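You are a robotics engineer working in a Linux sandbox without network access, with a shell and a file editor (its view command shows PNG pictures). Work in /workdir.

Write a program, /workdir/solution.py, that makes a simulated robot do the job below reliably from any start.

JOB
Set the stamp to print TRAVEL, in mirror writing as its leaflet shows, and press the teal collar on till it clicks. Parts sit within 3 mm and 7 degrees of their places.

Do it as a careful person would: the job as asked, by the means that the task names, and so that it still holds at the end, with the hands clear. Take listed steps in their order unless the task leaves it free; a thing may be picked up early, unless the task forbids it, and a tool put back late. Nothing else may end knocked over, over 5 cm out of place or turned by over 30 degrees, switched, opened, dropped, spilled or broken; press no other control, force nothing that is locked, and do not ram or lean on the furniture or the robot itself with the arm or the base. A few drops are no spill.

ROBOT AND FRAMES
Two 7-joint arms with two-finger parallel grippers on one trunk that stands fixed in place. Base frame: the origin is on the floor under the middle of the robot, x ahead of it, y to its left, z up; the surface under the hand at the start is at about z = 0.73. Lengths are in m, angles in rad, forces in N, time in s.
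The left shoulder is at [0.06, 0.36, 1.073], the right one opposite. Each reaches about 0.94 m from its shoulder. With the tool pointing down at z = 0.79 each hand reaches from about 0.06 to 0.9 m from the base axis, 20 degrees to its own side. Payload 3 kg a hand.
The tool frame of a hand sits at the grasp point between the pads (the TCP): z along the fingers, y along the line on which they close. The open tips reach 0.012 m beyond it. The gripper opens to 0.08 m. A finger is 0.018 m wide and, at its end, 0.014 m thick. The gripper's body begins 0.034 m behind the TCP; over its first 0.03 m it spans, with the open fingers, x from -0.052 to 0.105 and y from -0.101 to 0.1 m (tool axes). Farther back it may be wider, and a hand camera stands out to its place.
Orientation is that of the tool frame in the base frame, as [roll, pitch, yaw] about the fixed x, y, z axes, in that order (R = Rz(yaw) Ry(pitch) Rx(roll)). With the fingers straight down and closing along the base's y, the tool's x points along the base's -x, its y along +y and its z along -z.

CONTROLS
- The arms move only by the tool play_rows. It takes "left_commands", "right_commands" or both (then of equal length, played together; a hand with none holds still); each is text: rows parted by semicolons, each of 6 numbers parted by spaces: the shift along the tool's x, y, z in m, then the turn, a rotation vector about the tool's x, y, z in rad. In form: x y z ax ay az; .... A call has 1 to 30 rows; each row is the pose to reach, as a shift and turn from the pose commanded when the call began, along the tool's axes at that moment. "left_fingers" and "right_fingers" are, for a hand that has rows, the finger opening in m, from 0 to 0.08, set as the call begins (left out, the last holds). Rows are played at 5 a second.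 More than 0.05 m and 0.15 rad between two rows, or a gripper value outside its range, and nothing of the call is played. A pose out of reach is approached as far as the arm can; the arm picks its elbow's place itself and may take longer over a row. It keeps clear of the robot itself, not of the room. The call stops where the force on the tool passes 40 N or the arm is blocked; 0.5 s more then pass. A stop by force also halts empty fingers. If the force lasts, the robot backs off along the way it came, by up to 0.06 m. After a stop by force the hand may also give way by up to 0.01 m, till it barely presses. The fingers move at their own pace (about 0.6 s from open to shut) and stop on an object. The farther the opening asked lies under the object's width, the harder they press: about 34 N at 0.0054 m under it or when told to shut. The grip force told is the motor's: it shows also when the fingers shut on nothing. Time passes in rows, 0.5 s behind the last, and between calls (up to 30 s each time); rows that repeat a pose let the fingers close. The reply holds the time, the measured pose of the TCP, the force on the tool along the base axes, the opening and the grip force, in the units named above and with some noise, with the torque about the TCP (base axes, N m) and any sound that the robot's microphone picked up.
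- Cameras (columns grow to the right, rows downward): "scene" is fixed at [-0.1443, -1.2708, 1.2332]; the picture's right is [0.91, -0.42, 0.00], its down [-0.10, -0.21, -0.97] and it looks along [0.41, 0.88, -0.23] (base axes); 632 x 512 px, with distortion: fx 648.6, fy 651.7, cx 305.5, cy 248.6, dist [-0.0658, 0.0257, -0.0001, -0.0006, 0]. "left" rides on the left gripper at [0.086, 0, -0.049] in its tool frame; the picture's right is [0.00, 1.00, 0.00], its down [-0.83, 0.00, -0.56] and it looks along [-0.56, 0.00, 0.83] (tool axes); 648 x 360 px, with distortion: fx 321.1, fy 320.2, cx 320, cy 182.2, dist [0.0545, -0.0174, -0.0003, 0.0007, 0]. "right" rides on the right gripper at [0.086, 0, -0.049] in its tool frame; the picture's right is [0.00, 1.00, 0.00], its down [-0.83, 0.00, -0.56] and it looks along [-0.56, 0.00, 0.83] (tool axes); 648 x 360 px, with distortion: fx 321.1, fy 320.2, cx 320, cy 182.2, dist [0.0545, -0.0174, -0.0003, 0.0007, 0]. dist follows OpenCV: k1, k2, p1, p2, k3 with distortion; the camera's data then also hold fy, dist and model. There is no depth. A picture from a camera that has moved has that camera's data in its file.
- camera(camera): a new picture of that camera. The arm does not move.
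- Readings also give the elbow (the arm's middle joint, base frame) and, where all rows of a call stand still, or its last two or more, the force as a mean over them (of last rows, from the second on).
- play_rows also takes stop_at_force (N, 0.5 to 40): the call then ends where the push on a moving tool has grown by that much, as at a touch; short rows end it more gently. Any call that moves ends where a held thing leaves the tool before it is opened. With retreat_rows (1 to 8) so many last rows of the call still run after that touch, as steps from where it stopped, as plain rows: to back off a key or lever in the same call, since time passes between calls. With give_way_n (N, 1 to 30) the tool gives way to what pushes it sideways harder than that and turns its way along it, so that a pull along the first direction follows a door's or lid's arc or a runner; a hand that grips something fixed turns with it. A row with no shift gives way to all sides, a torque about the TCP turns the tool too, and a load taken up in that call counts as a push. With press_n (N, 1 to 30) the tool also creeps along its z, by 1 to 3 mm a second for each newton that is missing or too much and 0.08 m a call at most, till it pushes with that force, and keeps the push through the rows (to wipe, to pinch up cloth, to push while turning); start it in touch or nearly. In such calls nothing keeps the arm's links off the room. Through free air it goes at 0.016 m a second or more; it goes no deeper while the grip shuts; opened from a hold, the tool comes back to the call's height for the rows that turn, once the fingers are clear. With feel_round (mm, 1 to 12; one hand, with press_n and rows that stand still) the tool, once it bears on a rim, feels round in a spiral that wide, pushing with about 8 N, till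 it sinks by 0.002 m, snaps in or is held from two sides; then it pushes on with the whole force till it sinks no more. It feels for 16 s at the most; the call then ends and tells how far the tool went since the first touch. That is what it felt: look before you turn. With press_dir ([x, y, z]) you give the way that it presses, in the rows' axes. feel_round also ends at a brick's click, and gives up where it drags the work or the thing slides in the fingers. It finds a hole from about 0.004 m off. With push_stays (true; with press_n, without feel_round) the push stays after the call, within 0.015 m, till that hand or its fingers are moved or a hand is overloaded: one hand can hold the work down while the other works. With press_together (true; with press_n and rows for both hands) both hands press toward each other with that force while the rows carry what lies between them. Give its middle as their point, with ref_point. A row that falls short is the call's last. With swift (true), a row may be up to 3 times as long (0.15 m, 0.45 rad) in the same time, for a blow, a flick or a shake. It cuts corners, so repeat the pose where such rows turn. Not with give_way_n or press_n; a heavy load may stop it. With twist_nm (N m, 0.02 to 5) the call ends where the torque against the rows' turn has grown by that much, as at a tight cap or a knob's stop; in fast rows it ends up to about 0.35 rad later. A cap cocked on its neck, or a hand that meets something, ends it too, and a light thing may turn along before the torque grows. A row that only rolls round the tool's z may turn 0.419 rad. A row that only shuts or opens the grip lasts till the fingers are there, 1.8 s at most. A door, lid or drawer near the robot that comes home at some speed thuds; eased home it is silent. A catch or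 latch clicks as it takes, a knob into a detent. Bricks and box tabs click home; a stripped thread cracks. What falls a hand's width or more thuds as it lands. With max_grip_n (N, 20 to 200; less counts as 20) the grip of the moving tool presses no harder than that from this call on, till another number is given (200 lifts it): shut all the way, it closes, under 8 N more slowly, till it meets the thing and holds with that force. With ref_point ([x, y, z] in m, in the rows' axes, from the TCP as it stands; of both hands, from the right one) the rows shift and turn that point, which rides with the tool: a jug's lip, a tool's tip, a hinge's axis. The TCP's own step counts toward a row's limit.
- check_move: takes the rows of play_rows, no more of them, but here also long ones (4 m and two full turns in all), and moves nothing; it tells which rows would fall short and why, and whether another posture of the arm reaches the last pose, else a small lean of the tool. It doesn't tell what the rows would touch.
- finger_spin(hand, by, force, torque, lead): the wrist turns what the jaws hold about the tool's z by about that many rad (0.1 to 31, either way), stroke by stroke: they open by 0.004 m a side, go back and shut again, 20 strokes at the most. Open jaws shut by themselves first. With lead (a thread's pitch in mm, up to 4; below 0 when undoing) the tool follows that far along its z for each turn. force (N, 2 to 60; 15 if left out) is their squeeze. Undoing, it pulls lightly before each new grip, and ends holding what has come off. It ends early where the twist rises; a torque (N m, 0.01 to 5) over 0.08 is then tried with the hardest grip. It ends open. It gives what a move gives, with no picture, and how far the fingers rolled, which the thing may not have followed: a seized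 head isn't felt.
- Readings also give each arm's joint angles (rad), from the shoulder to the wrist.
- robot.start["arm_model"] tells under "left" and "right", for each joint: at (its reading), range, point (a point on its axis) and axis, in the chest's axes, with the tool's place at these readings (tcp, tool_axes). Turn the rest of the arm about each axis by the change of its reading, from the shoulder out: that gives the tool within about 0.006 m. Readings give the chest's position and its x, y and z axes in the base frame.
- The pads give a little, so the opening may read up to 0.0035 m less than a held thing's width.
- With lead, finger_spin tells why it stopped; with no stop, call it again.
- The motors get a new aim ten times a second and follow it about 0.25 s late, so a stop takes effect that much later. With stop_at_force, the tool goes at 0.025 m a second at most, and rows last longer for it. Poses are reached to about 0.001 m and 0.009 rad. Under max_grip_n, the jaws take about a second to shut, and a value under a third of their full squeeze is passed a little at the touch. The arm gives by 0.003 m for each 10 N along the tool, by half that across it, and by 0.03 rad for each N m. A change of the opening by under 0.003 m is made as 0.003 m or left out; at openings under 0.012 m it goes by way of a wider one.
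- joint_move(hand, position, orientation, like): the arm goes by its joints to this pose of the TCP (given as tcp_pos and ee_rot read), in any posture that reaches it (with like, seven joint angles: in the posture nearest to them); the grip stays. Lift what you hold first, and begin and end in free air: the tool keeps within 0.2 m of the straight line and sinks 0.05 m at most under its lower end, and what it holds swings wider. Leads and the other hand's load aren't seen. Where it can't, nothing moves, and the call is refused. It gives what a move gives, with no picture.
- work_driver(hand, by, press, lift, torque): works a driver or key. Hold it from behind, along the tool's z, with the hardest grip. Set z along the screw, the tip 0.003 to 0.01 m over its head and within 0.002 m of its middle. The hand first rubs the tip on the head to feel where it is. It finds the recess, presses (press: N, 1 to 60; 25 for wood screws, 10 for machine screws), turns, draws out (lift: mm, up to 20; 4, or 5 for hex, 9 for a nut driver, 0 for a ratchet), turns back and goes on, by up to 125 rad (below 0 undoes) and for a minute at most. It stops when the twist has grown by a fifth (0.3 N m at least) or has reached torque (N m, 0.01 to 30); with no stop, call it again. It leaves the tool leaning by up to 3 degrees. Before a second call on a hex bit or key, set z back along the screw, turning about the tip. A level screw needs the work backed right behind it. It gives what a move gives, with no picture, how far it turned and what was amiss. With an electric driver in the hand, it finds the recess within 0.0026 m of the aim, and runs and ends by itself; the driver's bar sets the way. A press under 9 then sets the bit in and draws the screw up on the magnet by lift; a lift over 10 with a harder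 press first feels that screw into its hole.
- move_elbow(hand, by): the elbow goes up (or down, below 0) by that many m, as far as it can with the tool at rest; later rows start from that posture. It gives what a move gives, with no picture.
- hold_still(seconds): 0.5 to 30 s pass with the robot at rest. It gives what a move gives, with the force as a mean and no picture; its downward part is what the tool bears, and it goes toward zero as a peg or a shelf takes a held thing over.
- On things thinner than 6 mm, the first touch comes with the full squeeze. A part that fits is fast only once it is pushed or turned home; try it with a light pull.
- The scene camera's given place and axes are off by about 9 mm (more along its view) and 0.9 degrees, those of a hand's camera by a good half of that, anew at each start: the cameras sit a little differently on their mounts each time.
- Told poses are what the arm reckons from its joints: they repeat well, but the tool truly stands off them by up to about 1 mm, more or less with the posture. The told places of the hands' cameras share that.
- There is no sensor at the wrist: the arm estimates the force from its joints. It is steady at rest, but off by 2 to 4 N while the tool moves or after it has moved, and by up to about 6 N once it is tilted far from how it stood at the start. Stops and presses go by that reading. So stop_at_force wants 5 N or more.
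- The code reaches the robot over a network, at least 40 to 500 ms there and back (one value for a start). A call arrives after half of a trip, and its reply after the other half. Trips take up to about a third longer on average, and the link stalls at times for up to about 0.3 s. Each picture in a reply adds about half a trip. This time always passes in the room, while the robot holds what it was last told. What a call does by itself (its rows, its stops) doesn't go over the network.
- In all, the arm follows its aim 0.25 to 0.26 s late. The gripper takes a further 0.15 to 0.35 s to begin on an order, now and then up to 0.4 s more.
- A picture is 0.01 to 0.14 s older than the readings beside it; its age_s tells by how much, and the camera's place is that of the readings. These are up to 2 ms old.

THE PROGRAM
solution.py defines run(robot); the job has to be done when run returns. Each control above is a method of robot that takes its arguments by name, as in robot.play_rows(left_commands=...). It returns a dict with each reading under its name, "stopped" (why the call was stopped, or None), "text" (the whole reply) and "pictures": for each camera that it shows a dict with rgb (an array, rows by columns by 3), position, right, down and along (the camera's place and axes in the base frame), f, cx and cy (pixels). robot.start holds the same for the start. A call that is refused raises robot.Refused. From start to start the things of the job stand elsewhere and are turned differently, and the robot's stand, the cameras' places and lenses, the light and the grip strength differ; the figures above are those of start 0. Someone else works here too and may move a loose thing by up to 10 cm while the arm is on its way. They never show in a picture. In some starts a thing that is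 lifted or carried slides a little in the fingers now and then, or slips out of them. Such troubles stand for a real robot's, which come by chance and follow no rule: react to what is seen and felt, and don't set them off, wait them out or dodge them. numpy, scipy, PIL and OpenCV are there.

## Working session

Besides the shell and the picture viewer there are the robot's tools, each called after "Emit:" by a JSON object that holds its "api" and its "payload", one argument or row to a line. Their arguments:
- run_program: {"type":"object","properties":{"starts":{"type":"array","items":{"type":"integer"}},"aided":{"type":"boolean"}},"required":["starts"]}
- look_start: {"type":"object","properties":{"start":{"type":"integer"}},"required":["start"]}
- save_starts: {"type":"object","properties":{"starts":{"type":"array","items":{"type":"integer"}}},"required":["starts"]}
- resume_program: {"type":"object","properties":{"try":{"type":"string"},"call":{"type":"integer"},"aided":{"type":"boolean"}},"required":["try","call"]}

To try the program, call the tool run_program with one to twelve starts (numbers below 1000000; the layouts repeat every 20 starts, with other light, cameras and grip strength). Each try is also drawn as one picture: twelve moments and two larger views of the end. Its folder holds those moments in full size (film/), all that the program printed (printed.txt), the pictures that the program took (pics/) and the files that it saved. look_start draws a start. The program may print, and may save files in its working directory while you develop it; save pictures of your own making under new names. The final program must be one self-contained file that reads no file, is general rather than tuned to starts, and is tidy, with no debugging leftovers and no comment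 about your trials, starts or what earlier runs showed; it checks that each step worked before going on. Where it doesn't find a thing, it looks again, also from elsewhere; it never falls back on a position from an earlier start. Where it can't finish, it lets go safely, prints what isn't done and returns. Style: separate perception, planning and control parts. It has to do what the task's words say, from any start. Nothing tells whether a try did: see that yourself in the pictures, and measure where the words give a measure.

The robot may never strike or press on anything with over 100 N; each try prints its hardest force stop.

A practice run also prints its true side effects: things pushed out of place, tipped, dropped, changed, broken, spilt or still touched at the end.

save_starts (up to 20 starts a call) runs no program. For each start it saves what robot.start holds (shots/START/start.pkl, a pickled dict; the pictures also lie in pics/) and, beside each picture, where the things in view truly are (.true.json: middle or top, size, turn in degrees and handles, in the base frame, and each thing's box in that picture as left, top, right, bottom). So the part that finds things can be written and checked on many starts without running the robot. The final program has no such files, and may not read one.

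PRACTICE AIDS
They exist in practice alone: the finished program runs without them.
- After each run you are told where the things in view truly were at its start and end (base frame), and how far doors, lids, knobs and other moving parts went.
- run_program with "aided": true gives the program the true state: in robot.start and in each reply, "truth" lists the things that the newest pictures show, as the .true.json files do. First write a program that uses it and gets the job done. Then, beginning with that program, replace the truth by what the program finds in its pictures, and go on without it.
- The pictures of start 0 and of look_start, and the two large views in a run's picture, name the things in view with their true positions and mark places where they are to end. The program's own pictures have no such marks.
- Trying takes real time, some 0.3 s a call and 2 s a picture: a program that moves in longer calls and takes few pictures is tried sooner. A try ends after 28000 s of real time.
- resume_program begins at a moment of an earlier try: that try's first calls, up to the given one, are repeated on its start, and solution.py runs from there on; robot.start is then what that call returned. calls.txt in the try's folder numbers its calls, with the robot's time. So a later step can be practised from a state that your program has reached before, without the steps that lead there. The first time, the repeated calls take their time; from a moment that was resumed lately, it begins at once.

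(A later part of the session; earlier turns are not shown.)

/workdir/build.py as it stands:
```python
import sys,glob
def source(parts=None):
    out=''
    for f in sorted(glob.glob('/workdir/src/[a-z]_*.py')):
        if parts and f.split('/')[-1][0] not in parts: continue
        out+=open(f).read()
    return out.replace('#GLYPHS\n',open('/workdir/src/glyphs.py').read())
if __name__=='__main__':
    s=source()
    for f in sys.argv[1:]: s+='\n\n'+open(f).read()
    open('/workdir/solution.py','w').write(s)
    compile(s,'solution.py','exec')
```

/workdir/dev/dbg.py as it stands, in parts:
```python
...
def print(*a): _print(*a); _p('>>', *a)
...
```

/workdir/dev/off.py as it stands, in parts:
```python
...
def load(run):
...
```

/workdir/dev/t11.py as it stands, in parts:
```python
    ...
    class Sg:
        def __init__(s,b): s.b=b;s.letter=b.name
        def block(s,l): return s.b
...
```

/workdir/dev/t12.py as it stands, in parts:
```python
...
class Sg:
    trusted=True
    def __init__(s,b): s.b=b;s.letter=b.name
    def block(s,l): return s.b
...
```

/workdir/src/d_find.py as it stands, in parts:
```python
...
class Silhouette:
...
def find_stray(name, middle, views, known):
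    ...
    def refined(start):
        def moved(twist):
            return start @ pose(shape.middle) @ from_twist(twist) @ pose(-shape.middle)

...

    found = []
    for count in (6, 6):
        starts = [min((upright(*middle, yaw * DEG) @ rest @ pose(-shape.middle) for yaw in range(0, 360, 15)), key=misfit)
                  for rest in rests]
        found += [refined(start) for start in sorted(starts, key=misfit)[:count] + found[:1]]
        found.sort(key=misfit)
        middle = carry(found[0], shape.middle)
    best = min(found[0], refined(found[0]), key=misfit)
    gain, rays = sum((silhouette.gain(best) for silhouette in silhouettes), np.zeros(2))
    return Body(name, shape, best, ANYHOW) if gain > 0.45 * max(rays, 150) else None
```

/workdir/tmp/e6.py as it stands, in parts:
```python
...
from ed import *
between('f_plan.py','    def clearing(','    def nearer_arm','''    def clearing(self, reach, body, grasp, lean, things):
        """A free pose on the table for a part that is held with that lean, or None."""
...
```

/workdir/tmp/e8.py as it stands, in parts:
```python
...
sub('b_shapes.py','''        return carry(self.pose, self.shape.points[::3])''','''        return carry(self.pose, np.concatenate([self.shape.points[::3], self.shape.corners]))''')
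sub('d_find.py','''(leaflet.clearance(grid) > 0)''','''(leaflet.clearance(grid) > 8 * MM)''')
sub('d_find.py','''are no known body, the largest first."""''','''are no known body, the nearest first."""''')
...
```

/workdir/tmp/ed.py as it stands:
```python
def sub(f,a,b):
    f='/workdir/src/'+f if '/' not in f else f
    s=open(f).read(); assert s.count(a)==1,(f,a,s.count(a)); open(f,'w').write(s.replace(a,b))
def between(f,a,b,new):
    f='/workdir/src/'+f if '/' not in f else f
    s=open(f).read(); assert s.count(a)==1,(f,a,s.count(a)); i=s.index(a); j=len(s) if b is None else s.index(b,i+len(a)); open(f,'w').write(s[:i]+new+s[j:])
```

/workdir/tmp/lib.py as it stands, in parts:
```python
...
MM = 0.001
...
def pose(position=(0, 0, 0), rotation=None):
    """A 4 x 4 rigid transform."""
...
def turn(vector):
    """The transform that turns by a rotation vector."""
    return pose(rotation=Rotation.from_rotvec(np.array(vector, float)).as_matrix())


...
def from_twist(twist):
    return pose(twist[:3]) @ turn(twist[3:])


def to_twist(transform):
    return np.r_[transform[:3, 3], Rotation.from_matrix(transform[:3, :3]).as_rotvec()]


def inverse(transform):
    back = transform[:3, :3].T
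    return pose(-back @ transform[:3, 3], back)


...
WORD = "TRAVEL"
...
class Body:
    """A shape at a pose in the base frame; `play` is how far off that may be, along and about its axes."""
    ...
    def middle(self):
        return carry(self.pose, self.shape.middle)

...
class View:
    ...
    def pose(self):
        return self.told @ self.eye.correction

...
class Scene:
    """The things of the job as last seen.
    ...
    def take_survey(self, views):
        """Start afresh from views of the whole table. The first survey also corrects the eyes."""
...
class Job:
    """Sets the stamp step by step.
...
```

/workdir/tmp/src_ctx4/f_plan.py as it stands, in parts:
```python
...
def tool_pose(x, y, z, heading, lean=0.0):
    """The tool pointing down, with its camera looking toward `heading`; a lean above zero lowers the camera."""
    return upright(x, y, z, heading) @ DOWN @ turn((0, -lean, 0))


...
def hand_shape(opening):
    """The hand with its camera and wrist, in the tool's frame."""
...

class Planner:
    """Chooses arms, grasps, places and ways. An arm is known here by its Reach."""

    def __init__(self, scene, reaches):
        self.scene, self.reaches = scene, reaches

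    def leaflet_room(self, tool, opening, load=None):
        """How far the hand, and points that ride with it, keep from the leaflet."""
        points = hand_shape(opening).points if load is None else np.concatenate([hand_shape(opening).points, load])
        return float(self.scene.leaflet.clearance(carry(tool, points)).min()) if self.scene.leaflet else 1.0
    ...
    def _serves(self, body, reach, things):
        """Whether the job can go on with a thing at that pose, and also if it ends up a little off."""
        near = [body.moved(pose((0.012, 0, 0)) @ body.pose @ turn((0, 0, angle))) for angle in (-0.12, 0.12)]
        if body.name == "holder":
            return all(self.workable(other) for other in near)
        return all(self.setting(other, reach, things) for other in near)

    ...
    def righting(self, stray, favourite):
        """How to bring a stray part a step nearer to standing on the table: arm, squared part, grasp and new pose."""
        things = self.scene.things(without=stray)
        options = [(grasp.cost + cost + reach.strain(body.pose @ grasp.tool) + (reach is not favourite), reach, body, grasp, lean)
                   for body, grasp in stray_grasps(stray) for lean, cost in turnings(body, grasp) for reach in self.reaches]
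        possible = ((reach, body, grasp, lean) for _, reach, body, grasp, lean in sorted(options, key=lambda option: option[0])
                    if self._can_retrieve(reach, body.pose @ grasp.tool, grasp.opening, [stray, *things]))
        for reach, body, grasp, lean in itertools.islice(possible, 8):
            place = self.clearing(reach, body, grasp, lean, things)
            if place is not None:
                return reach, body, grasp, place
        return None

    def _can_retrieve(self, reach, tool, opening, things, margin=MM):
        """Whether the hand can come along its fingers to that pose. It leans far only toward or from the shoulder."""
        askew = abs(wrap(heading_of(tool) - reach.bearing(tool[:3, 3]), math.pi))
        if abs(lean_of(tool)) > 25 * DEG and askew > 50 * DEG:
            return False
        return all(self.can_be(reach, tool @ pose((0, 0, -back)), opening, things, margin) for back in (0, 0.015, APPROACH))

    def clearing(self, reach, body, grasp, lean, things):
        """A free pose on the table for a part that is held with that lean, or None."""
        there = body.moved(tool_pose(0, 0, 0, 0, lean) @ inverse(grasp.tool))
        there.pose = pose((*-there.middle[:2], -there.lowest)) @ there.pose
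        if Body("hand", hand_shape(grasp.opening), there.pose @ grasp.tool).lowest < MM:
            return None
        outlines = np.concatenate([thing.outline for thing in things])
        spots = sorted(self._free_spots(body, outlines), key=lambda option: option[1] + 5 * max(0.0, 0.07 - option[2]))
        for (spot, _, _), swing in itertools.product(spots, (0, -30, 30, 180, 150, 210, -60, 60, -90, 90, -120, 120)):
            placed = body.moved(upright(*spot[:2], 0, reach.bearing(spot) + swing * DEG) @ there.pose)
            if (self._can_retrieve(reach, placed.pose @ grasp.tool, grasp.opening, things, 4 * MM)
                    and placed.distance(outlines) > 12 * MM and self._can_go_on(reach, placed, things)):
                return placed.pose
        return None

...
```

View /workdir/tmp/a.png

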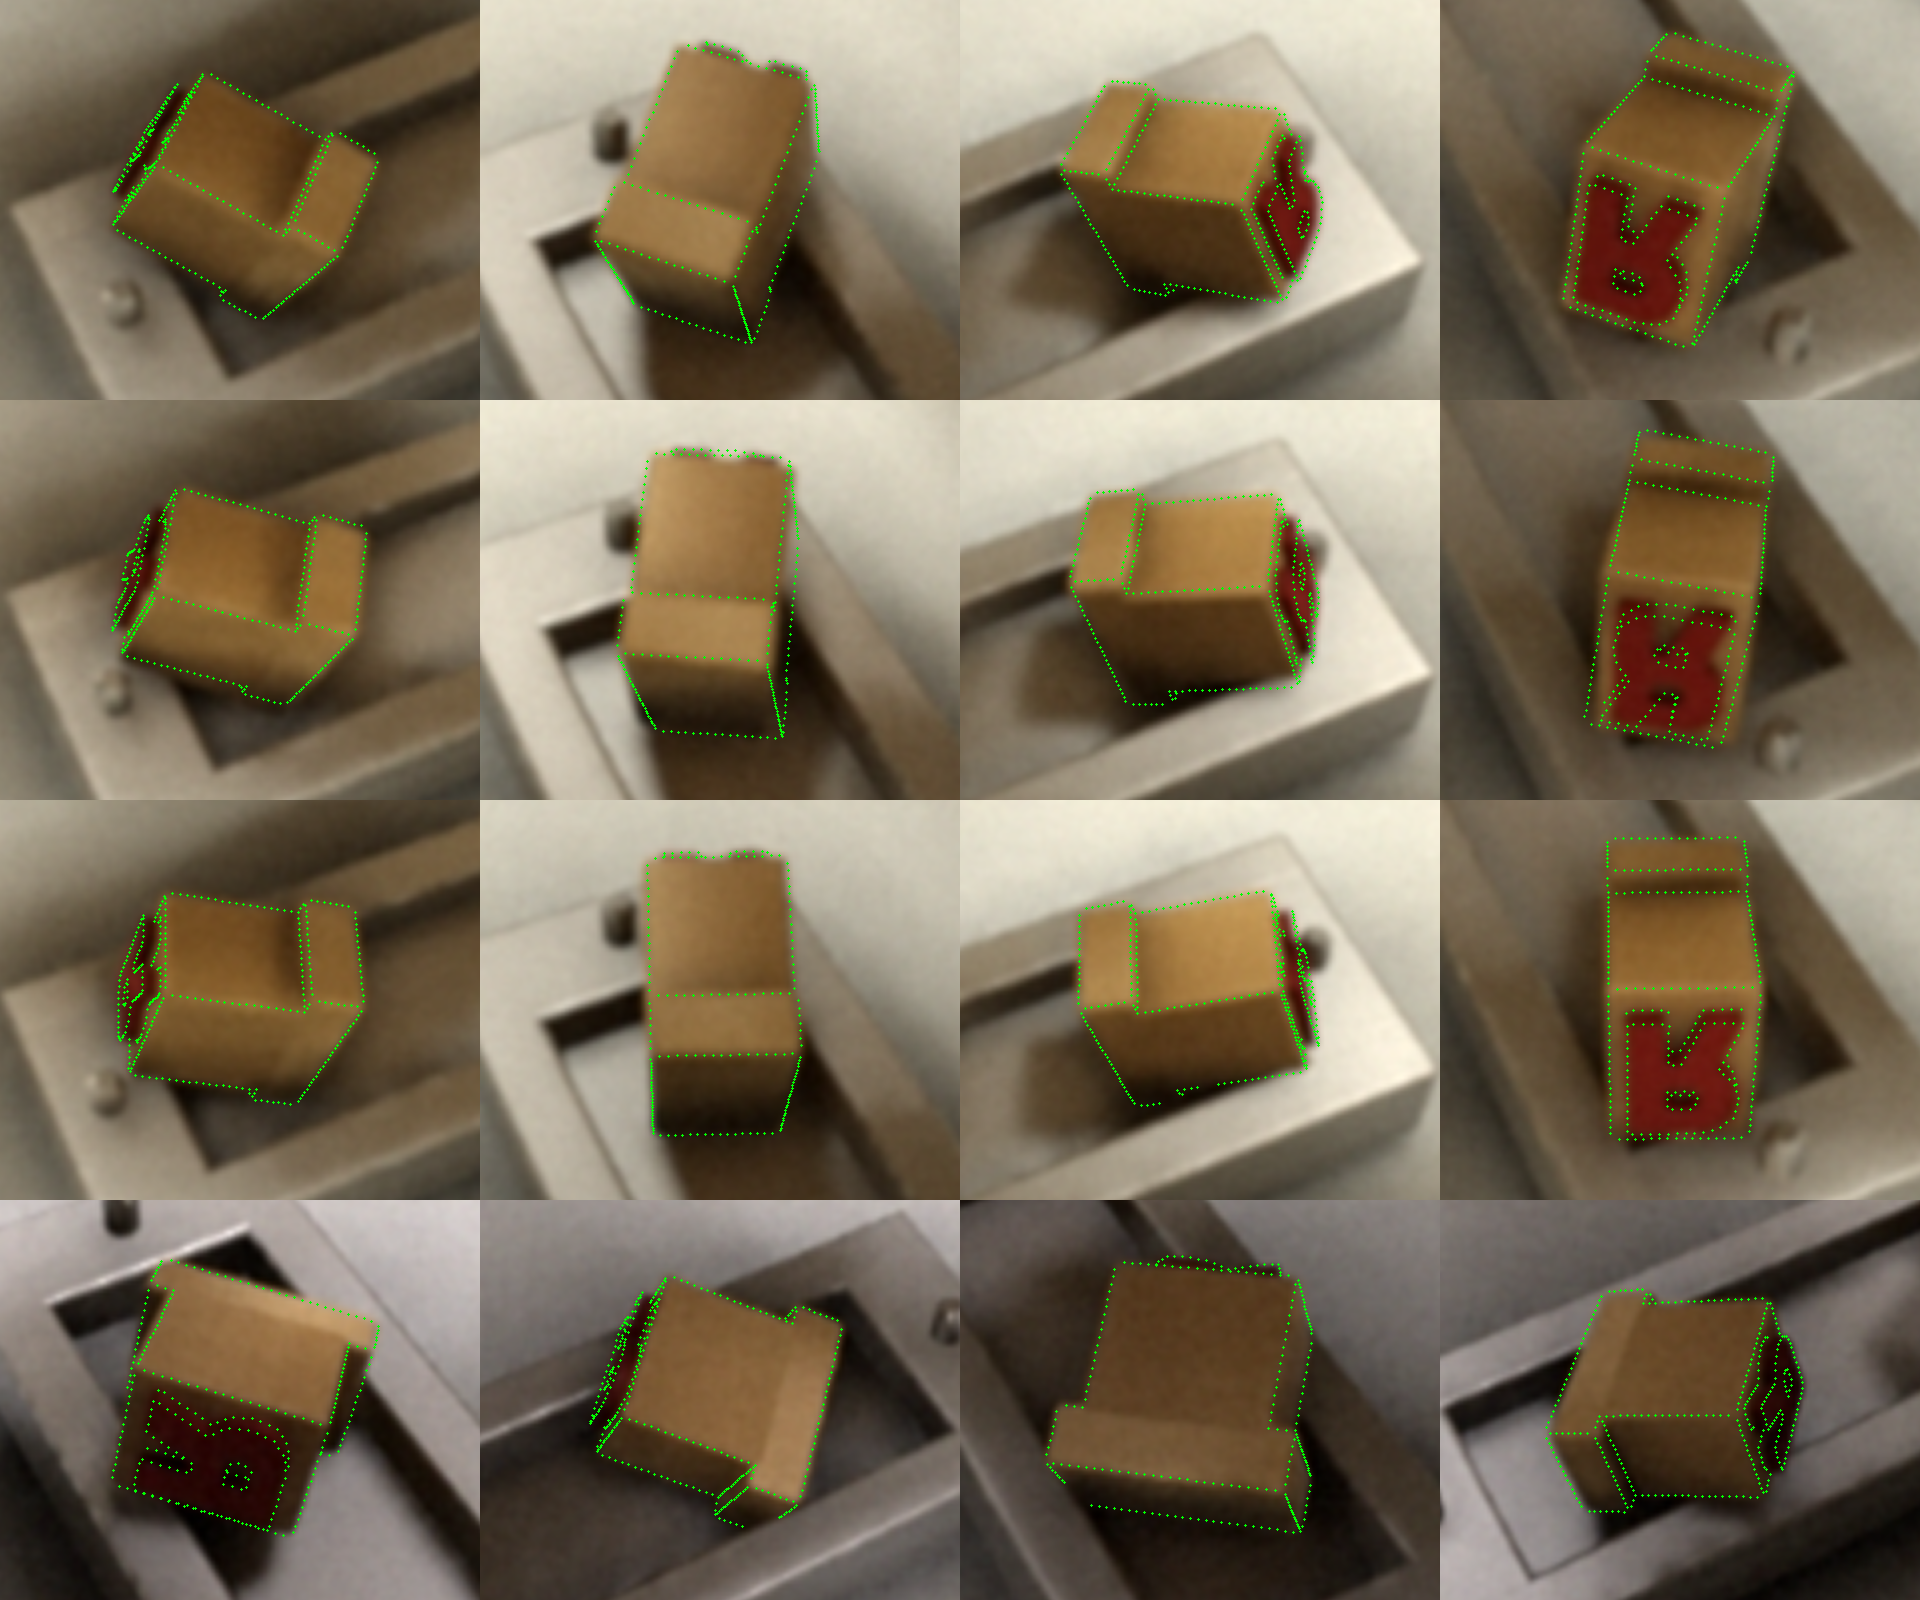

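```bash
cd /workdir && cat > tmp/p1.py <<'E'
import sys; sys.path.insert(0,'/workdir/tmp')
from ed import *
sub('d_find.py','''    best = min(found[0], refined(found[0]), key=misfit)
''','''    best = min(found[0], refined(found[0]), refined(found[0] @ turn((0, 0, math.pi))), key=misfit)
''')
sub('f_plan.py','''        near = [body.moved(pose((0.012, 0, 0)) @ body.pose @ turn((0, 0, angle))) for angle in (-0.12, 0.12)]
''','''        near = [body.moved(pose((x * MM, y * MM, 0)) @ body.pose @ turn((0, 0, angle)))
                for x, y, angle in ((0, 0, 0), (12, 0, -0.12), (12, 0, 0.12), (-5, 5, -0.1), (-5, -5, 0.1))]
''')
sub('/workdir/dev/t11.py','''        def __init__(s,b)''','''        trusted=True
        def __init__(s,b)''')
E
python3 tmp/p1.py && (python3 tmp/v5.py & cd dev && sleep 3 && python3 t11.py; wait); sed -n '/INJECT collar/,$p' /workdir/runs/016_start131/trace.txt | cut -c1-200 | head -60
```

```text
0 Tl [R L c0.0 21mm 45d] Rl Al Vl El Ll cl 0.2s
1 Tr Rl Ar Vr Er Lr cr 0.0s
2 [T L c5.8 62mm 0d] Tl Rl [A L c1.0 45mm 45d] Al Vl El Ll cl 0.2s
3 Tr [R R c0.0 15mm 45d] Rr Ar Vl El Ll cl 0.1s
4 Tl Rl [A L c0.0 45mm 45d] Al Vl El Ll cl 0.2s
5 Tl Rl Al Vl El [L R c0.0 30mm 45d] Lr cr 0.2s
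6 Tl Rl [A L c0.0 21mm 45d] Al Vl Er Lr cr 0.1s
7 Tl Rl Al Vl El Ll cl 0.0s
8 [T L c0.0 34mm 90d] Tl Rl Ar Vl El Ll cl 0.1s
9 Tr Rr Ar Vr [E L c0.0 21mm 45d] El Ll cl 0.1s
10 Tl Rl Ar [V R c0.0 15mm 45d] Vr Er [L R c0.0 0mm 45d] Lr cr 0.2s
11 [T L c0.0 42mm 90d] Tl Rl [A L c0.0 34mm 45d] Al Vl El Ll cl 0.2s
12 Tl Rl Al Vl El Ll cl 0.0s
13 Tl Rl Ar Vl El Ll cl 0.0s
14 Tr Rr Ar Vr Er Lr cr 0.0s
15 Tr Rr Ar [V R c0.0 47mm 0d] Vr Er Lr cr 0.1s
16 Tr Rr Ar Vr [E L c0.0 106mm 0d] El Lr cr 0.1s
17 Tr Rr Ar Vr Er Lr cr 0.0s
18 [holder R c1.0 45mm 0d] Tr Rr [A L c0.0 128mm 0d] Al [V L c0.0 15mm 45d] Vl [E L c0.0 15mm 45d] El Ll cl 0.4s
19 Tr [R R c1.0 15mm 45d] Rr Ar Vr Er Lr cr 0.1s
[0.468, 0.116, 0.76] 127.0 69 [470.71 123.91 758.2 ] [468.06 116.25 759.24] [ 0.   -0.94  0.35] 0.011803685059053382
[0.467, 0.116, 0.759] 141.0 72 [468.19 121.39 757.71] [466.38 117.78 759.31] [-0.11  0.95  0.28] 0.011715499605257973
[0.466, 0.118, 0.759] 151.0 75 [468.13 123.93 758.26] [466.25 118.44 758.77] [ 0.   -0.96  0.26] 0.012060243276878269
[0.439, 0.058, 0.756] 103.0 71 [439.79  57.   754.63] [439.11  57.61 755.04] [-0.93 -0.15  0.32] 0.01139377099747152
 INJECT collar over 17 18
     #339 t 776 in hand collar [-0.  -0.2  9.7] tilt 0
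     #340 t 777 in hand collar [-3.4 59.3 60.2] tilt 180
>> Again, as the collar was dropped for a test.
     #342 t 780 truth collar ([0.53, 0.083, 0.734], 61.0, 180)
 look round collar
== collar #351 t 800
 take left collar (0.5302 0.0832 0.0 yaw 60.8) heading -90 cost 1.0
    fit #353 p82 m 0.98 collar 0.98 1.00 n640 [ 0.4 -0.2  0.   1.9 -0.8  1.3]
  width 0.0156
     #357 t 816 in hand collar [ 0.8 58.8  9.1] tilt 180
    fit #360 p83 m 0.99 collar 0.99 1.00 n641 [-1.3 -1.2 -0.3  2.  -0.3 14.2]
    fit #360 p83 m 0.08 collar 0.69 0.12 n629 [-1.4  0.8 -0.5  1.6  0.6 12.9]
    fit #360 p83 m 0.18 collar 0.73 0.24 n588 [ 1.9 -1.9 -0.6  1.8 -0.4 13.7]
== collar #360 t 818
 take left collar (0.5297 0.0685 0.0 yaw 60.8) heading -90 cost 1.0
    fit #362 p84 m 0.98 collar 0.98 1.00 n640 [ 0.  -0.1 -0.   1.9 -0.6  0.7]
     #365 t 825 truth collar ([0.529, 0.068, 0.735], 61.0, 180)
  width 0.0156
     #366 t 826 in hand collar [ 0.2 58.8  9.2] tilt 180
     #367 t 827 truth collar ([0.53, 0.068, 0.734], 61.0, 180)
    fit #369 p85 m 0.98 collar 0.98 1.00 n640 [-0.7 -0.2 -0.2  1.7 -0.2 15.7]
    fit #369 p85 m 0.12 collar 0.70 0.17 n629 [-1.2 -0.3 -0.4  1.5  0.7 15. ]
    fit #369 p85 m 0.16 collar 0.73 0.22 n587 [ 1.9  0.4 -0.5  1.5 -0.2 15. ]
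== collar #369 t 829
 take left collar (0.5297 0.0683 0.0 yaw 60.9) heading -90 cost 1.0
    fit #371 p86 m 0.97 collar 0.97 1.00 n640 [ 0.  -0.1 -0.2  1.8 -0.5  0.2]
  width 0.0156
     #377 t 838 in hand collar [ 0.3 59.   9.2] tilt 180
     #378 t 839 truth collar ([0.529, 0.068, 0.734], 61.0, 180)
    fit #380 p87 m 0.97 collar 0.97 1.00 n640 [-0.7 -0.1 -0.1  1.7 -0.4 15.3]
    fit #380 p87 m 0.09 collar 0.68 0.13 n629 [-0.8 -0.2 -0.4  1.4  0.8 14.8]
    fit #380 p87 m 0.18 collar 0.73 0.24 n587 [ 1.9  0.5 -0.5  1.4 -0.2 14.6]
== collar #380 t 841
 take left collar (0.5295 0.0680 0.0 yaw 60.9) heading -90 cost 1.0
    fit #382 p88 m 0.97 collar 0.97 1.00 n640 [ 0.1  0.  -0.1  1.8 -0.4  0.1]
  width 0.0156
     #386 t 848 in hand collar [ 0.7 59.4  9. ] tilt 180
    fit #389 p89 m 0.98 collar 0.98 1.00 n641 [-1.4 -1.5 -0.2  1.5 -0.  14.5]
    fit #389 p89 m 0.08 collar 0.69 0.12 n629 [-0.1 -2.1 -0.3  1.2  0.5 13. ]
    fit #389 p89 m 0.19 collar 0.74 0.26 n585 [ 1.1 -0.9 -0.5  1.3 -0.  14.1]
== collar #389 t 851
 take left collar (0.5293 0.0679 0.0 yaw 60.8) heading -90 cost 1.0
    fit #391 p90 m 0.99 collar 0.99 1.00 n641 [ 0.  -0.2 -0.1  1.8 -0.5  0.8]
     #394 t 858 truth collar ([0.529, 0.068, 0.735], 61.0, 180)
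  width 0.0156
     #395 t 858 in hand collar [ 0.2 59.5  9. ] tilt 180
    fit #398 p91 m 0.98 collar 0.98 1.00 n640 [ 0.5  0.8 -0.   1.8 -0.6 15.8]
    fit #398 p91 m 0.09 collar 0.69 0.13 n629 [-1.5 -0.2 -0.3  1.2  0.5 15. ]
    fit #398 p91 m 0.17 collar 0.73 0.24 n585 [ 1.9  0.5 -0.4  1.4 -0.2 14.8]
== collar #398 t 861
 take left collar (0.5295 0.0676 0.0 yaw 60.9) heading -90 cost 1.0
    fit #400 p92 m 0.97 collar 0.97 1.00 n640 [ 0.1  0.1 -0.2  1.6 -0.2 -0.3]
     #403 t 868 truth collar ([0.529, 0.067, 0.735], 61.0, 180)
  width 0.0156
     #404 t 869 in hand collar [-0.2 59.8  9. ] tilt 180
    fit #407 p93 m 0.97 collar 0.97 1.00 n640 [-0.6 -0.2 -0.3  1.9 -0.1 15.5]
    fit #407 p93 m 0.09 collar 0.68 0.14 n629 [-0.5 -0.3 -0.5  1.6  0.9 14.7]
    fit #407 p93 m 0.18 collar 0.72 0.25 n584 [ 1.9  0.4 -0.5  1.9 -0.3 15. ]
== collar #407 t 872
```

```bash
cd /workdir && cat > tmp/p1.py <<'E'
import sys; sys.path.insert(0,'/workdir/tmp')
from ed import *
sub('d_find.py',''', refined(found[0] @ turn((0, 0, math.pi))), key=misfit)
''',''', key=misfit)
''')
E
python3 tmp/p1.py; cat > dev/filled.py <<'E'

_asm = Job.assemble
def _filled(s):
    s.scene.seated = list(WORD)
    _fs = find_spots
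    globals()['align_eyes'] = lambda spots, f=align_eyes: None
    import pickle
    for a in s.arms:
        a.eye.correction = from_twist(np.array(_EYES[a.hand]) * 1e-3)
    s.scene.table = cv2.convexHull(np.float32([(0.3,-0.2),(0.3,0.4),(0.62,0.4),(0.62,-0.2)]))
    _asm(s)
Job.assemble = _filled
E
grep -n -A8 "calibrate" runs/016_start131/trace.txt | grep -E "calibrate|eye"; sed -n 345,353p runs/016_start131/calls.txt | cut -c1-150; head -3 runs/016_start131/trace.txt | cut -c1-600
```

```text
11: calibrate left
345 786.4 s camera
346 790.8 s play_rows
347 790.9 s camera
348 795.2 s play_rows
349 795.3 s camera
350 799.6 s play_rows
351 799.8 s camera
352 808.9 s play_rows
353 809.0 s camera
 survey R(0.5643 0.0744 0.0 yaw -160.0) A(0.5662 0.2621 0.0 yaw 105.0) E(0.4913 0.2402 0.0 yaw 150.0) V(0.4491 -0.0417 0.0 yaw 70.0) S(0.5015 0.3646 0.0 yaw -85.0) O(0.5514 -0.1905 0.0 yaw -95.0) T(0.5893 0.3641 0.0 yaw 45.0) L(0.3276 0.0502 0.0 yaw 55.0) holder(0.4759 0.1260 0.0 yaw 62.9) collar(0.5771 -0.0567 0.0 yaw 96.3)
== T #29 t 63
 take left T (0.5893 0.3641 0.0 yaw 45.0) heading -90 cost 0.0
```

```bash
cd /workdir && grep -n "  eye " runs/016_start131/trace.txt; python3 - <<'E'
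import sys; sys.path.insert(0,'/workdir/dev')
from off import *
L=pickle.load(open('/workdir/runs/016_start131/log.pkl','rb'))
E={e[0]:(to_twist(e[6])*1000).round(2).tolist() for e in L}
print(E)
open('/workdir/dev/filled.py','a').write('_EYES = %r\n'%E)
E
python3 build.py dev/dbg.py dev/filled.py
```

```text
21:  eye [  0.19  -4.08   0.69   1.9   -0.38 -11.69]
{'left': [0.19, -4.08, 0.69, 1.9, -0.38, -11.69], 'right': [0.0, 0.0, 0.0, 0.0, 0.0, 0.0]}
```

Emit:
{"api": "resume_program", "payload": {
  "try": "016_start131",
  "call": 351,
  "aided": true
}}

```text
start 131: the program ran to its end; ended at 1949 s after 319 calls; force stops 0; side effects: none; picture: runs/017_start131/film.png
truly, at the start (base frame, m): type holder middle [0.476, 0.126, 0.743], turned -117.0 degrees; letter l block middle [0.328, 0.051, 0.744], turned 53.0 degrees; letter e block middle [0.492, 0.24, 0.744], turned 152.0 degrees; letter v block middle [0.45, -0.041, 0.744], turned 72.0 degrees; letter a block middle [0.567, 0.263, 0.744], turned 104.0 degrees; letter r block middle [0.565, 0.075, 0.744], turned -161.0 degrees; letter t block middle [0.59, 0.364, 0.744], turned 46.0 degrees; locking collar middle [0.578, -0.056, 0.734], turned 96.0 degrees; letter s block middle [0.502, 0.365, 0.744], turned -85.0 degrees; letter o block middle [0.552, -0.19, 0.744], turned -96.0 degrees; stamp leaflet middle [0.747, 0.153, 0.863], turned -84.0 degrees; tape hub middle [0.484, -0.353, 0.757], turned -90.0 degrees
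truly, at the end (base frame, m): type holder middle [0.476, 0.126, 0.743], turned -117.0 degrees; letter l block middle [0.457, 0.089, 0.756], turned 62.0 degrees; letter e block middle [0.464, 0.104, 0.756], turned 63.0 degrees; letter v block middle [0.472, 0.118, 0.756], turned 63.0 degrees; letter a block middle [0.48, 0.134, 0.756], turned 63.0 degrees; letter r block middle [0.488, 0.15, 0.756], turned 63.0 degrees; letter t block middle [0.495, 0.164, 0.756], turned 63.0 degrees; locking collar middle [0.56, 0.082, 0.734], turned 101.0 degrees; tape hub middle [0.4, -0.437, 0.757], turned -90.0 degrees; tape hub middle [0.484, -0.437, 0.757], turned -90.0 degrees; tape hub middle [0.4, -0.353, 0.757], turned -90.0 degrees; hub block middle [0.442, -0.395, 0.739], turned -90.0 degrees; tape hub middle [0.484, -0.353, 0.757], turned -90.0 degrees; letter s block middle [0.502, 0.365, 0.744], turned -85.0 degrees; dispenser leaflet middle [0.731, -0.61, 0.863], turned -90.0 degrees
Again, as the collar was not where it had been.
Again, as the hand has no room at the collar.
Again, as the hand has no room at the collar.
Again, as the hand has no room at the collar.
Again, as the hand has no room at the collar.
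Again, as the hand has no room at the collar.
Again, as the hand has no room at the collar.
Again, as the hand has no room at the collar.
Again, as the hand has no room at the collar.
Again, as the hand has no room at the collar.
Again, as the hand has no room at the collar.
Again, as the hand has no room at the collar.
Again, as the hand has no room at the collar.
Again, as the hand has no room at the collar.
Not done: collar is not in place; the collar has not clicked; no headway in 30 steps.
```

```bash
cd /workdir && cut -c1-220 runs/017_start131/trace.txt | head -90
```

```text
 survey S(0.5012 0.3651 0.0 yaw -85.0) O(0.5589 -0.1879 0.0 yaw -95.0) O(0.5584 -0.1983 0.0 yaw 80.0) holder(0.4763 0.1262 0.0 yaw 62.8) collar(0.5302 0.0830 0.0 yaw 60.9) T(0.4959 0.1641 11.7 yaw 62.8) R(0.4883 0.1494 1
== collar #29 t 860
 take right collar (0.5302 0.0830 0.0 yaw 60.9) heading -90 cost 1.0
    fit #32 p12 m 0.29 collar 0.58 0.51 n641 [ 0.8 -0.3  2.  -4.2 -2.2  4.7]
>> Again, as the collar was not where it had been.
 look round collar
  lumps #40 p16 [[530.0, 82.0, 747.0], [750.0, -78.0, 743.0]]
  lumps #50 p20 [[530.0, 83.0, 745.0]]
  stray collar mid [530.  83. 737.] up [-0.01 -0.01 -1.  ] low 1.9
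 righting None
>> Again, as the hand has no room at the collar.
 look round collar
  lumps #59 p24 [[530.0, 82.0, 747.0], [682.0, 21.0, 782.0], [749.0, -80.0, 743.0]]
  lumps #69 p28 [[530.0, 83.0, 745.0]]
  stray collar mid [530.  82. 737.] up [-0.   -0.01 -1.  ] low 2.3
 righting None
>> Again, as the hand has no room at the collar.
 look round collar
  lumps #78 p32 [[530.0, 83.0, 747.0], [682.0, 19.0, 782.0], [750.0, -78.0, 742.0]]
  lumps #88 p36 [[530.0, 82.0, 745.0]]
  stray collar mid [530.  83. 737.] up [ 0.01 -0.01  1.  ] low 1.9
 righting side -1 axis 0 lean -0 -> -1 z 17 cost 1.0 to collar mid [560.  83. 734.] up [0. 0. 1.] low 0.0
  width 0.0153
     #92 t 1108 in hand collar [  0.1 -59.9  13.1] tilt 180
 put down (0.5599 0.0826 0.0 yaw -78.5)
   #95 t 1115 z 17.7 F [1.5, 1.6, 1.8] w 0.0153 stopped in row 8 (right hand): the force on the tool changed by as much as  
     #96 t 1116 truth collar ([0.56, 0.082, 0.734], 101.0, 180)
    fit #98 p37 m 0.22 collar 0.50 0.45 n641 [-0.7 -0.   0.8  0.5 -0.3 -7.5]
    fit #98 p37 m 0.02 collar 0.29 0.08 n646 [-1.4  1.5  0.3  0.6  0.2  4.1]
    fit #98 p37 m 0.05 collar 0.41 0.12 n596 [-1.6 -0.6  0.2 -0.3 -0.4 -3.4]
 look round collar
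  lumps #107 p41 [[559.0, 81.0, 747.0]]
  lumps #116 p45 [[560.0, 82.0, 745.0]]
  stray collar mid [559.  82. 741.] up [-0.  0.  1.] low 6.3
 righting None
>> Again, as the hand has no room at the collar.
 look round collar
  lumps #125 p49 [[559.0, 80.0, 746.0]]
  lumps #134 p53 [[560.0, 82.0, 746.0]]
  stray collar mid [559.  82. 740.] up [ 0. -0.  1.] low 6.2
 righting None
>> Again, as the hand has no room at the collar.
 look round collar
  lumps #143 p57 [[559.0, 81.0, 746.0]]
  lumps #152 p61 [[559.0, 82.0, 745.0]]
  stray collar mid [559.  82. 741.] up [0. 0. 1.] low 6.4
 righting None
>> Again, as the hand has no room at the collar.
 look round collar
  lumps #161 p65 [[559.0, 81.0, 747.0]]
  lumps #170 p69 [[559.0, 82.0, 745.0]]
  stray collar mid [559.  82. 741.] up [ 0.  0. -1.] low 6.5
 righting None
>> Again, as the hand has no room at the collar.
 look round collar
  lumps #179 p73 [[559.0, 82.0, 747.0]]
  lumps #188 p77 [[559.0, 81.0, 745.0]]
  stray collar mid [559.  82. 740.] up [ 0.  0. -1.] low 6.2
 righting None
>> Again, as the hand has no room at the collar.
 look round collar
  lumps #197 p81 [[559.0, 81.0, 746.0]]
  lumps #206 p85 [[559.0, 81.0, 746.0]]
  stray collar mid [559.  82. 740.] up [-0.  0.  1.] low 5.9
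 righting None
>> Again, as the hand has no room at the collar.
 look round collar
  lumps #215 p89 [[559.0, 81.0, 746.0]]
  lumps #224 p93 [[559.0, 82.0, 745.0]]
  stray collar mid [559.  82. 741.] up [-0.  0.  1.] low 6.4
 righting None
>> Again, as the hand has no room at the collar.
 look round collar
  lumps #233 p97 [[559.0, 81.0, 746.0]]
  lumps #242 p101 [[559.0, 82.0, 745.0]]
  stray collar mid [560.  82. 740.] up [-0.03  0.    1.  ] low 4.0
 righting None
>> Again, as the hand has no room at the collar.
 look round collar
  lumps #251 p105 [[559.0, 82.0, 746.0]]
  lumps #260 p109 [[559.0, 82.0, 745.0]]
  stray collar mid [559.  82. 740.] up [-0.  0. -1.] low 5.9
 righting None
>> Again, as the hand has no room at the collar.
 look round collar
  lumps #269 p113 [[559.0, 81.0, 746.0]]
  lumps #278 p117 [[559.0, 82.0, 745.0]]
  stray collar mid [559.  82. 741.] up [ 0.  0. -1.] low 6.4
 righting None
>> Again, as the hand has no room at the collar.
```

View /workdir/runs/017_start131/film.png

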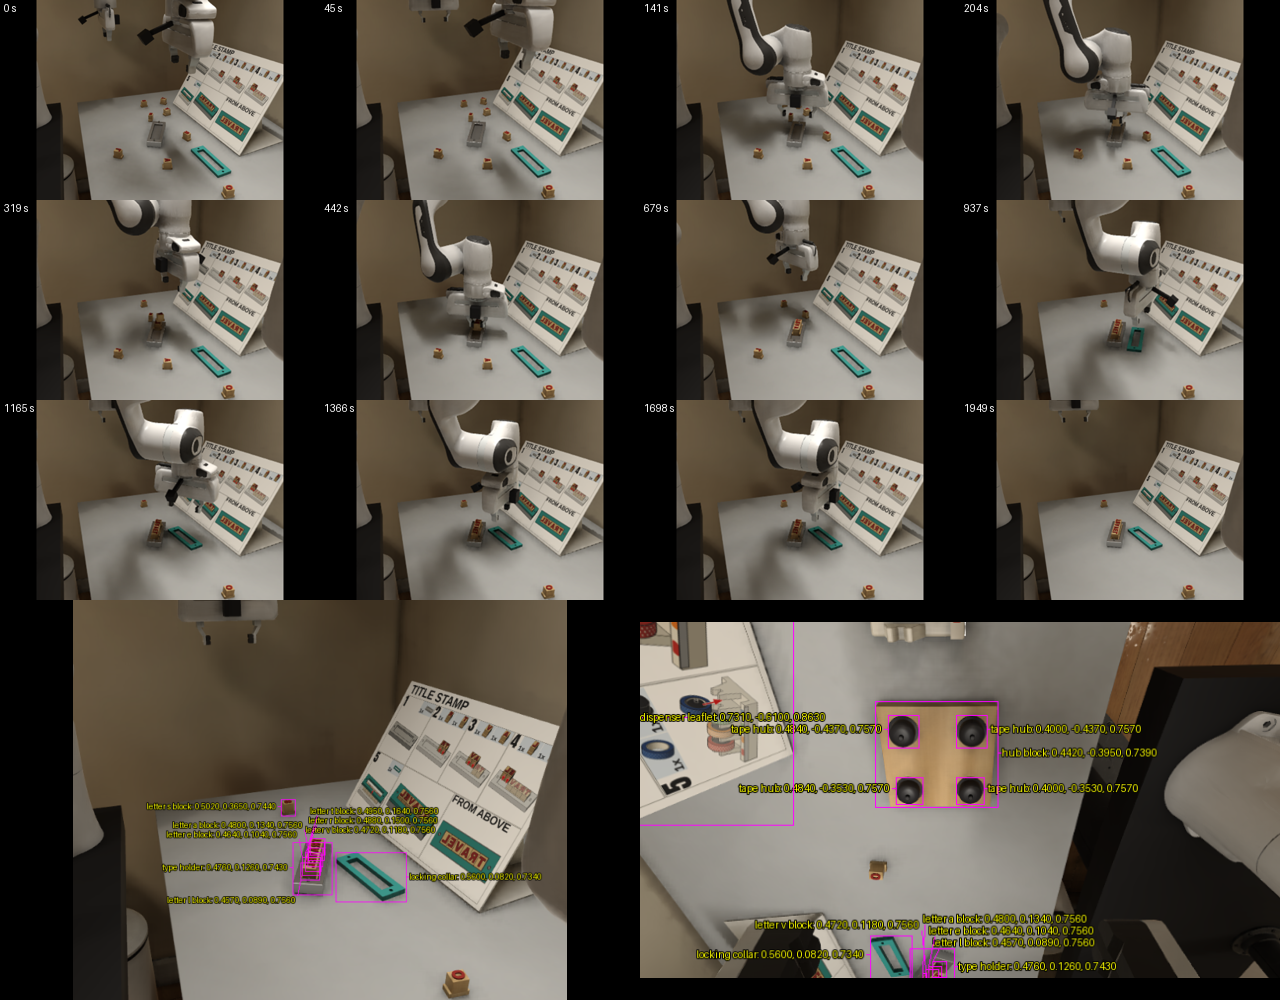

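```bash
cd /workdir && cat > tmp/p1.py <<'E'
import sys; sys.path.insert(0,'/workdir/tmp')
from ed import *
sub('f_plan.py','''class Planner:
''','''def resting(body, grasp, lean):
    """A grasped part lowered onto the table's origin with that lean, or None if the hand would touch first."""
    there = body.moved(tool_pose(0, 0, 0, 0, lean) @ inverse(grasp.tool))
    there.pose = pose((*-there.middle[:2], -there.lowest)) @ there.pose
    return there if Body("hand", hand_shape(grasp.opening), there.pose @ grasp.tool).lowest >= MM else None


class Planner:
''')
sub('f_plan.py','''        there = body.moved(tool_pose(0, 0, 0, 0, lean) @ inverse(grasp.tool))
        there.pose = pose((*-there.middle[:2], -there.lowest)) @ there.pose
        if Body("hand", hand_shape(grasp.opening), there.pose @ grasp.tool).lowest < MM:
            return None
        outlines''','''        there = resting(body, grasp, lean)
        if there is None:
            return None
        outlines''')
sub('f_plan.py','''                    if self._can_retrieve(reach, body.pose @ grasp.tool, grasp.opening, [stray, *things]))''',
'''                    if resting(body, grasp, lean)
                    and self._can_retrieve(reach, body.pose @ grasp.tool, grasp.opening, [stray, *things]))''')
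E
python3 tmp/p1.py; python3 - <<'E'
import sys; sys.path.insert(0,'/workdir/dev')
from off import *
V,B,leaf,eyes,L=load('/workdir/runs/016_start131')
n=[i for i,e in enumerate(L) if e[8] is not None][0]
sc=Scene(); sc.take_survey(V[:n])
print(n,{k:(to_twist(e.correction)*1000).round(2).tolist() for k,e in eyes.items()})
open('/workdir/dev/filled.py','a').write('_EYES["right"] = %r\n'%(to_twist(eyes['right'].correction)*1000).round(2).tolist())
E
python3 build.py dev/dbg.py dev/filled.py
```

```text
12 {'left': [-0.0, -4.13, 0.99, 1.96, -0.36, -11.67], 'right': [1.41, -1.64, 7.07, 3.54, 6.74, 5.37]}
```

Emit:
{"api": "resume_program", "payload": {
  "try": "016_start131",
  "call": 351,
  "aided": true
}}

```text
start 131: the program ran to its end; ended at 1700 s after 742 calls; force stops 4, the hardest at 40 N; side effects: none; picture: runs/018_start131/film.png
truly, at the start (base frame, m): type holder middle [0.476, 0.126, 0.743], turned -117.0 degrees; letter l block middle [0.328, 0.051, 0.744], turned 53.0 degrees; letter e block middle [0.492, 0.24, 0.744], turned 152.0 degrees; letter v block middle [0.45, -0.041, 0.744], turned 72.0 degrees; letter a block middle [0.567, 0.263, 0.744], turned 104.0 degrees; letter r block middle [0.565, 0.075, 0.744], turned -161.0 degrees; letter t block middle [0.59, 0.364, 0.744], turned 46.0 degrees; locking collar middle [0.578, -0.056, 0.734], turned 96.0 degrees; letter s block middle [0.502, 0.365, 0.744], turned -85.0 degrees; letter o block middle [0.552, -0.19, 0.744], turned -96.0 degrees; stamp leaflet middle [0.747, 0.153, 0.863], turned -84.0 degrees; tape hub middle [0.484, -0.353, 0.757], turned -90.0 degrees
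truly, at the end (base frame, m): type holder middle [0.481, 0.132, 0.743], turned -117.0 degrees; letter l block middle [0.461, 0.095, 0.756], turned 63.0 degrees; letter e block middle [0.468, 0.109, 0.756], turned 63.0 degrees; letter v block middle [0.476, 0.124, 0.756], turned 63.0 degrees; letter a block middle [0.484, 0.14, 0.756], turned 63.0 degrees; letter r block middle [0.492, 0.155, 0.756], turned 63.0 degrees; letter t block middle [0.5, 0.17, 0.756], turned 63.0 degrees; locking collar middle [0.481, 0.132, 0.755], turned 63.0 degrees; tape hub middle [0.4, -0.437, 0.757], turned -90.0 degrees; tape hub middle [0.484, -0.437, 0.757], turned -90.0 degrees; tape hub middle [0.4, -0.353, 0.757], turned -90.0 degrees; hub block middle [0.442, -0.395, 0.739], turned -90.0 degrees; tape hub middle [0.484, -0.353, 0.757], turned -90.0 degrees; letter s block middle [0.502, 0.365, 0.744], turned -85.0 degrees; dispenser leaflet middle [0.731, -0.61, 0.863], turned -90.0 degrees
Not done: the collar has not clicked; no headway in 30 steps.
```

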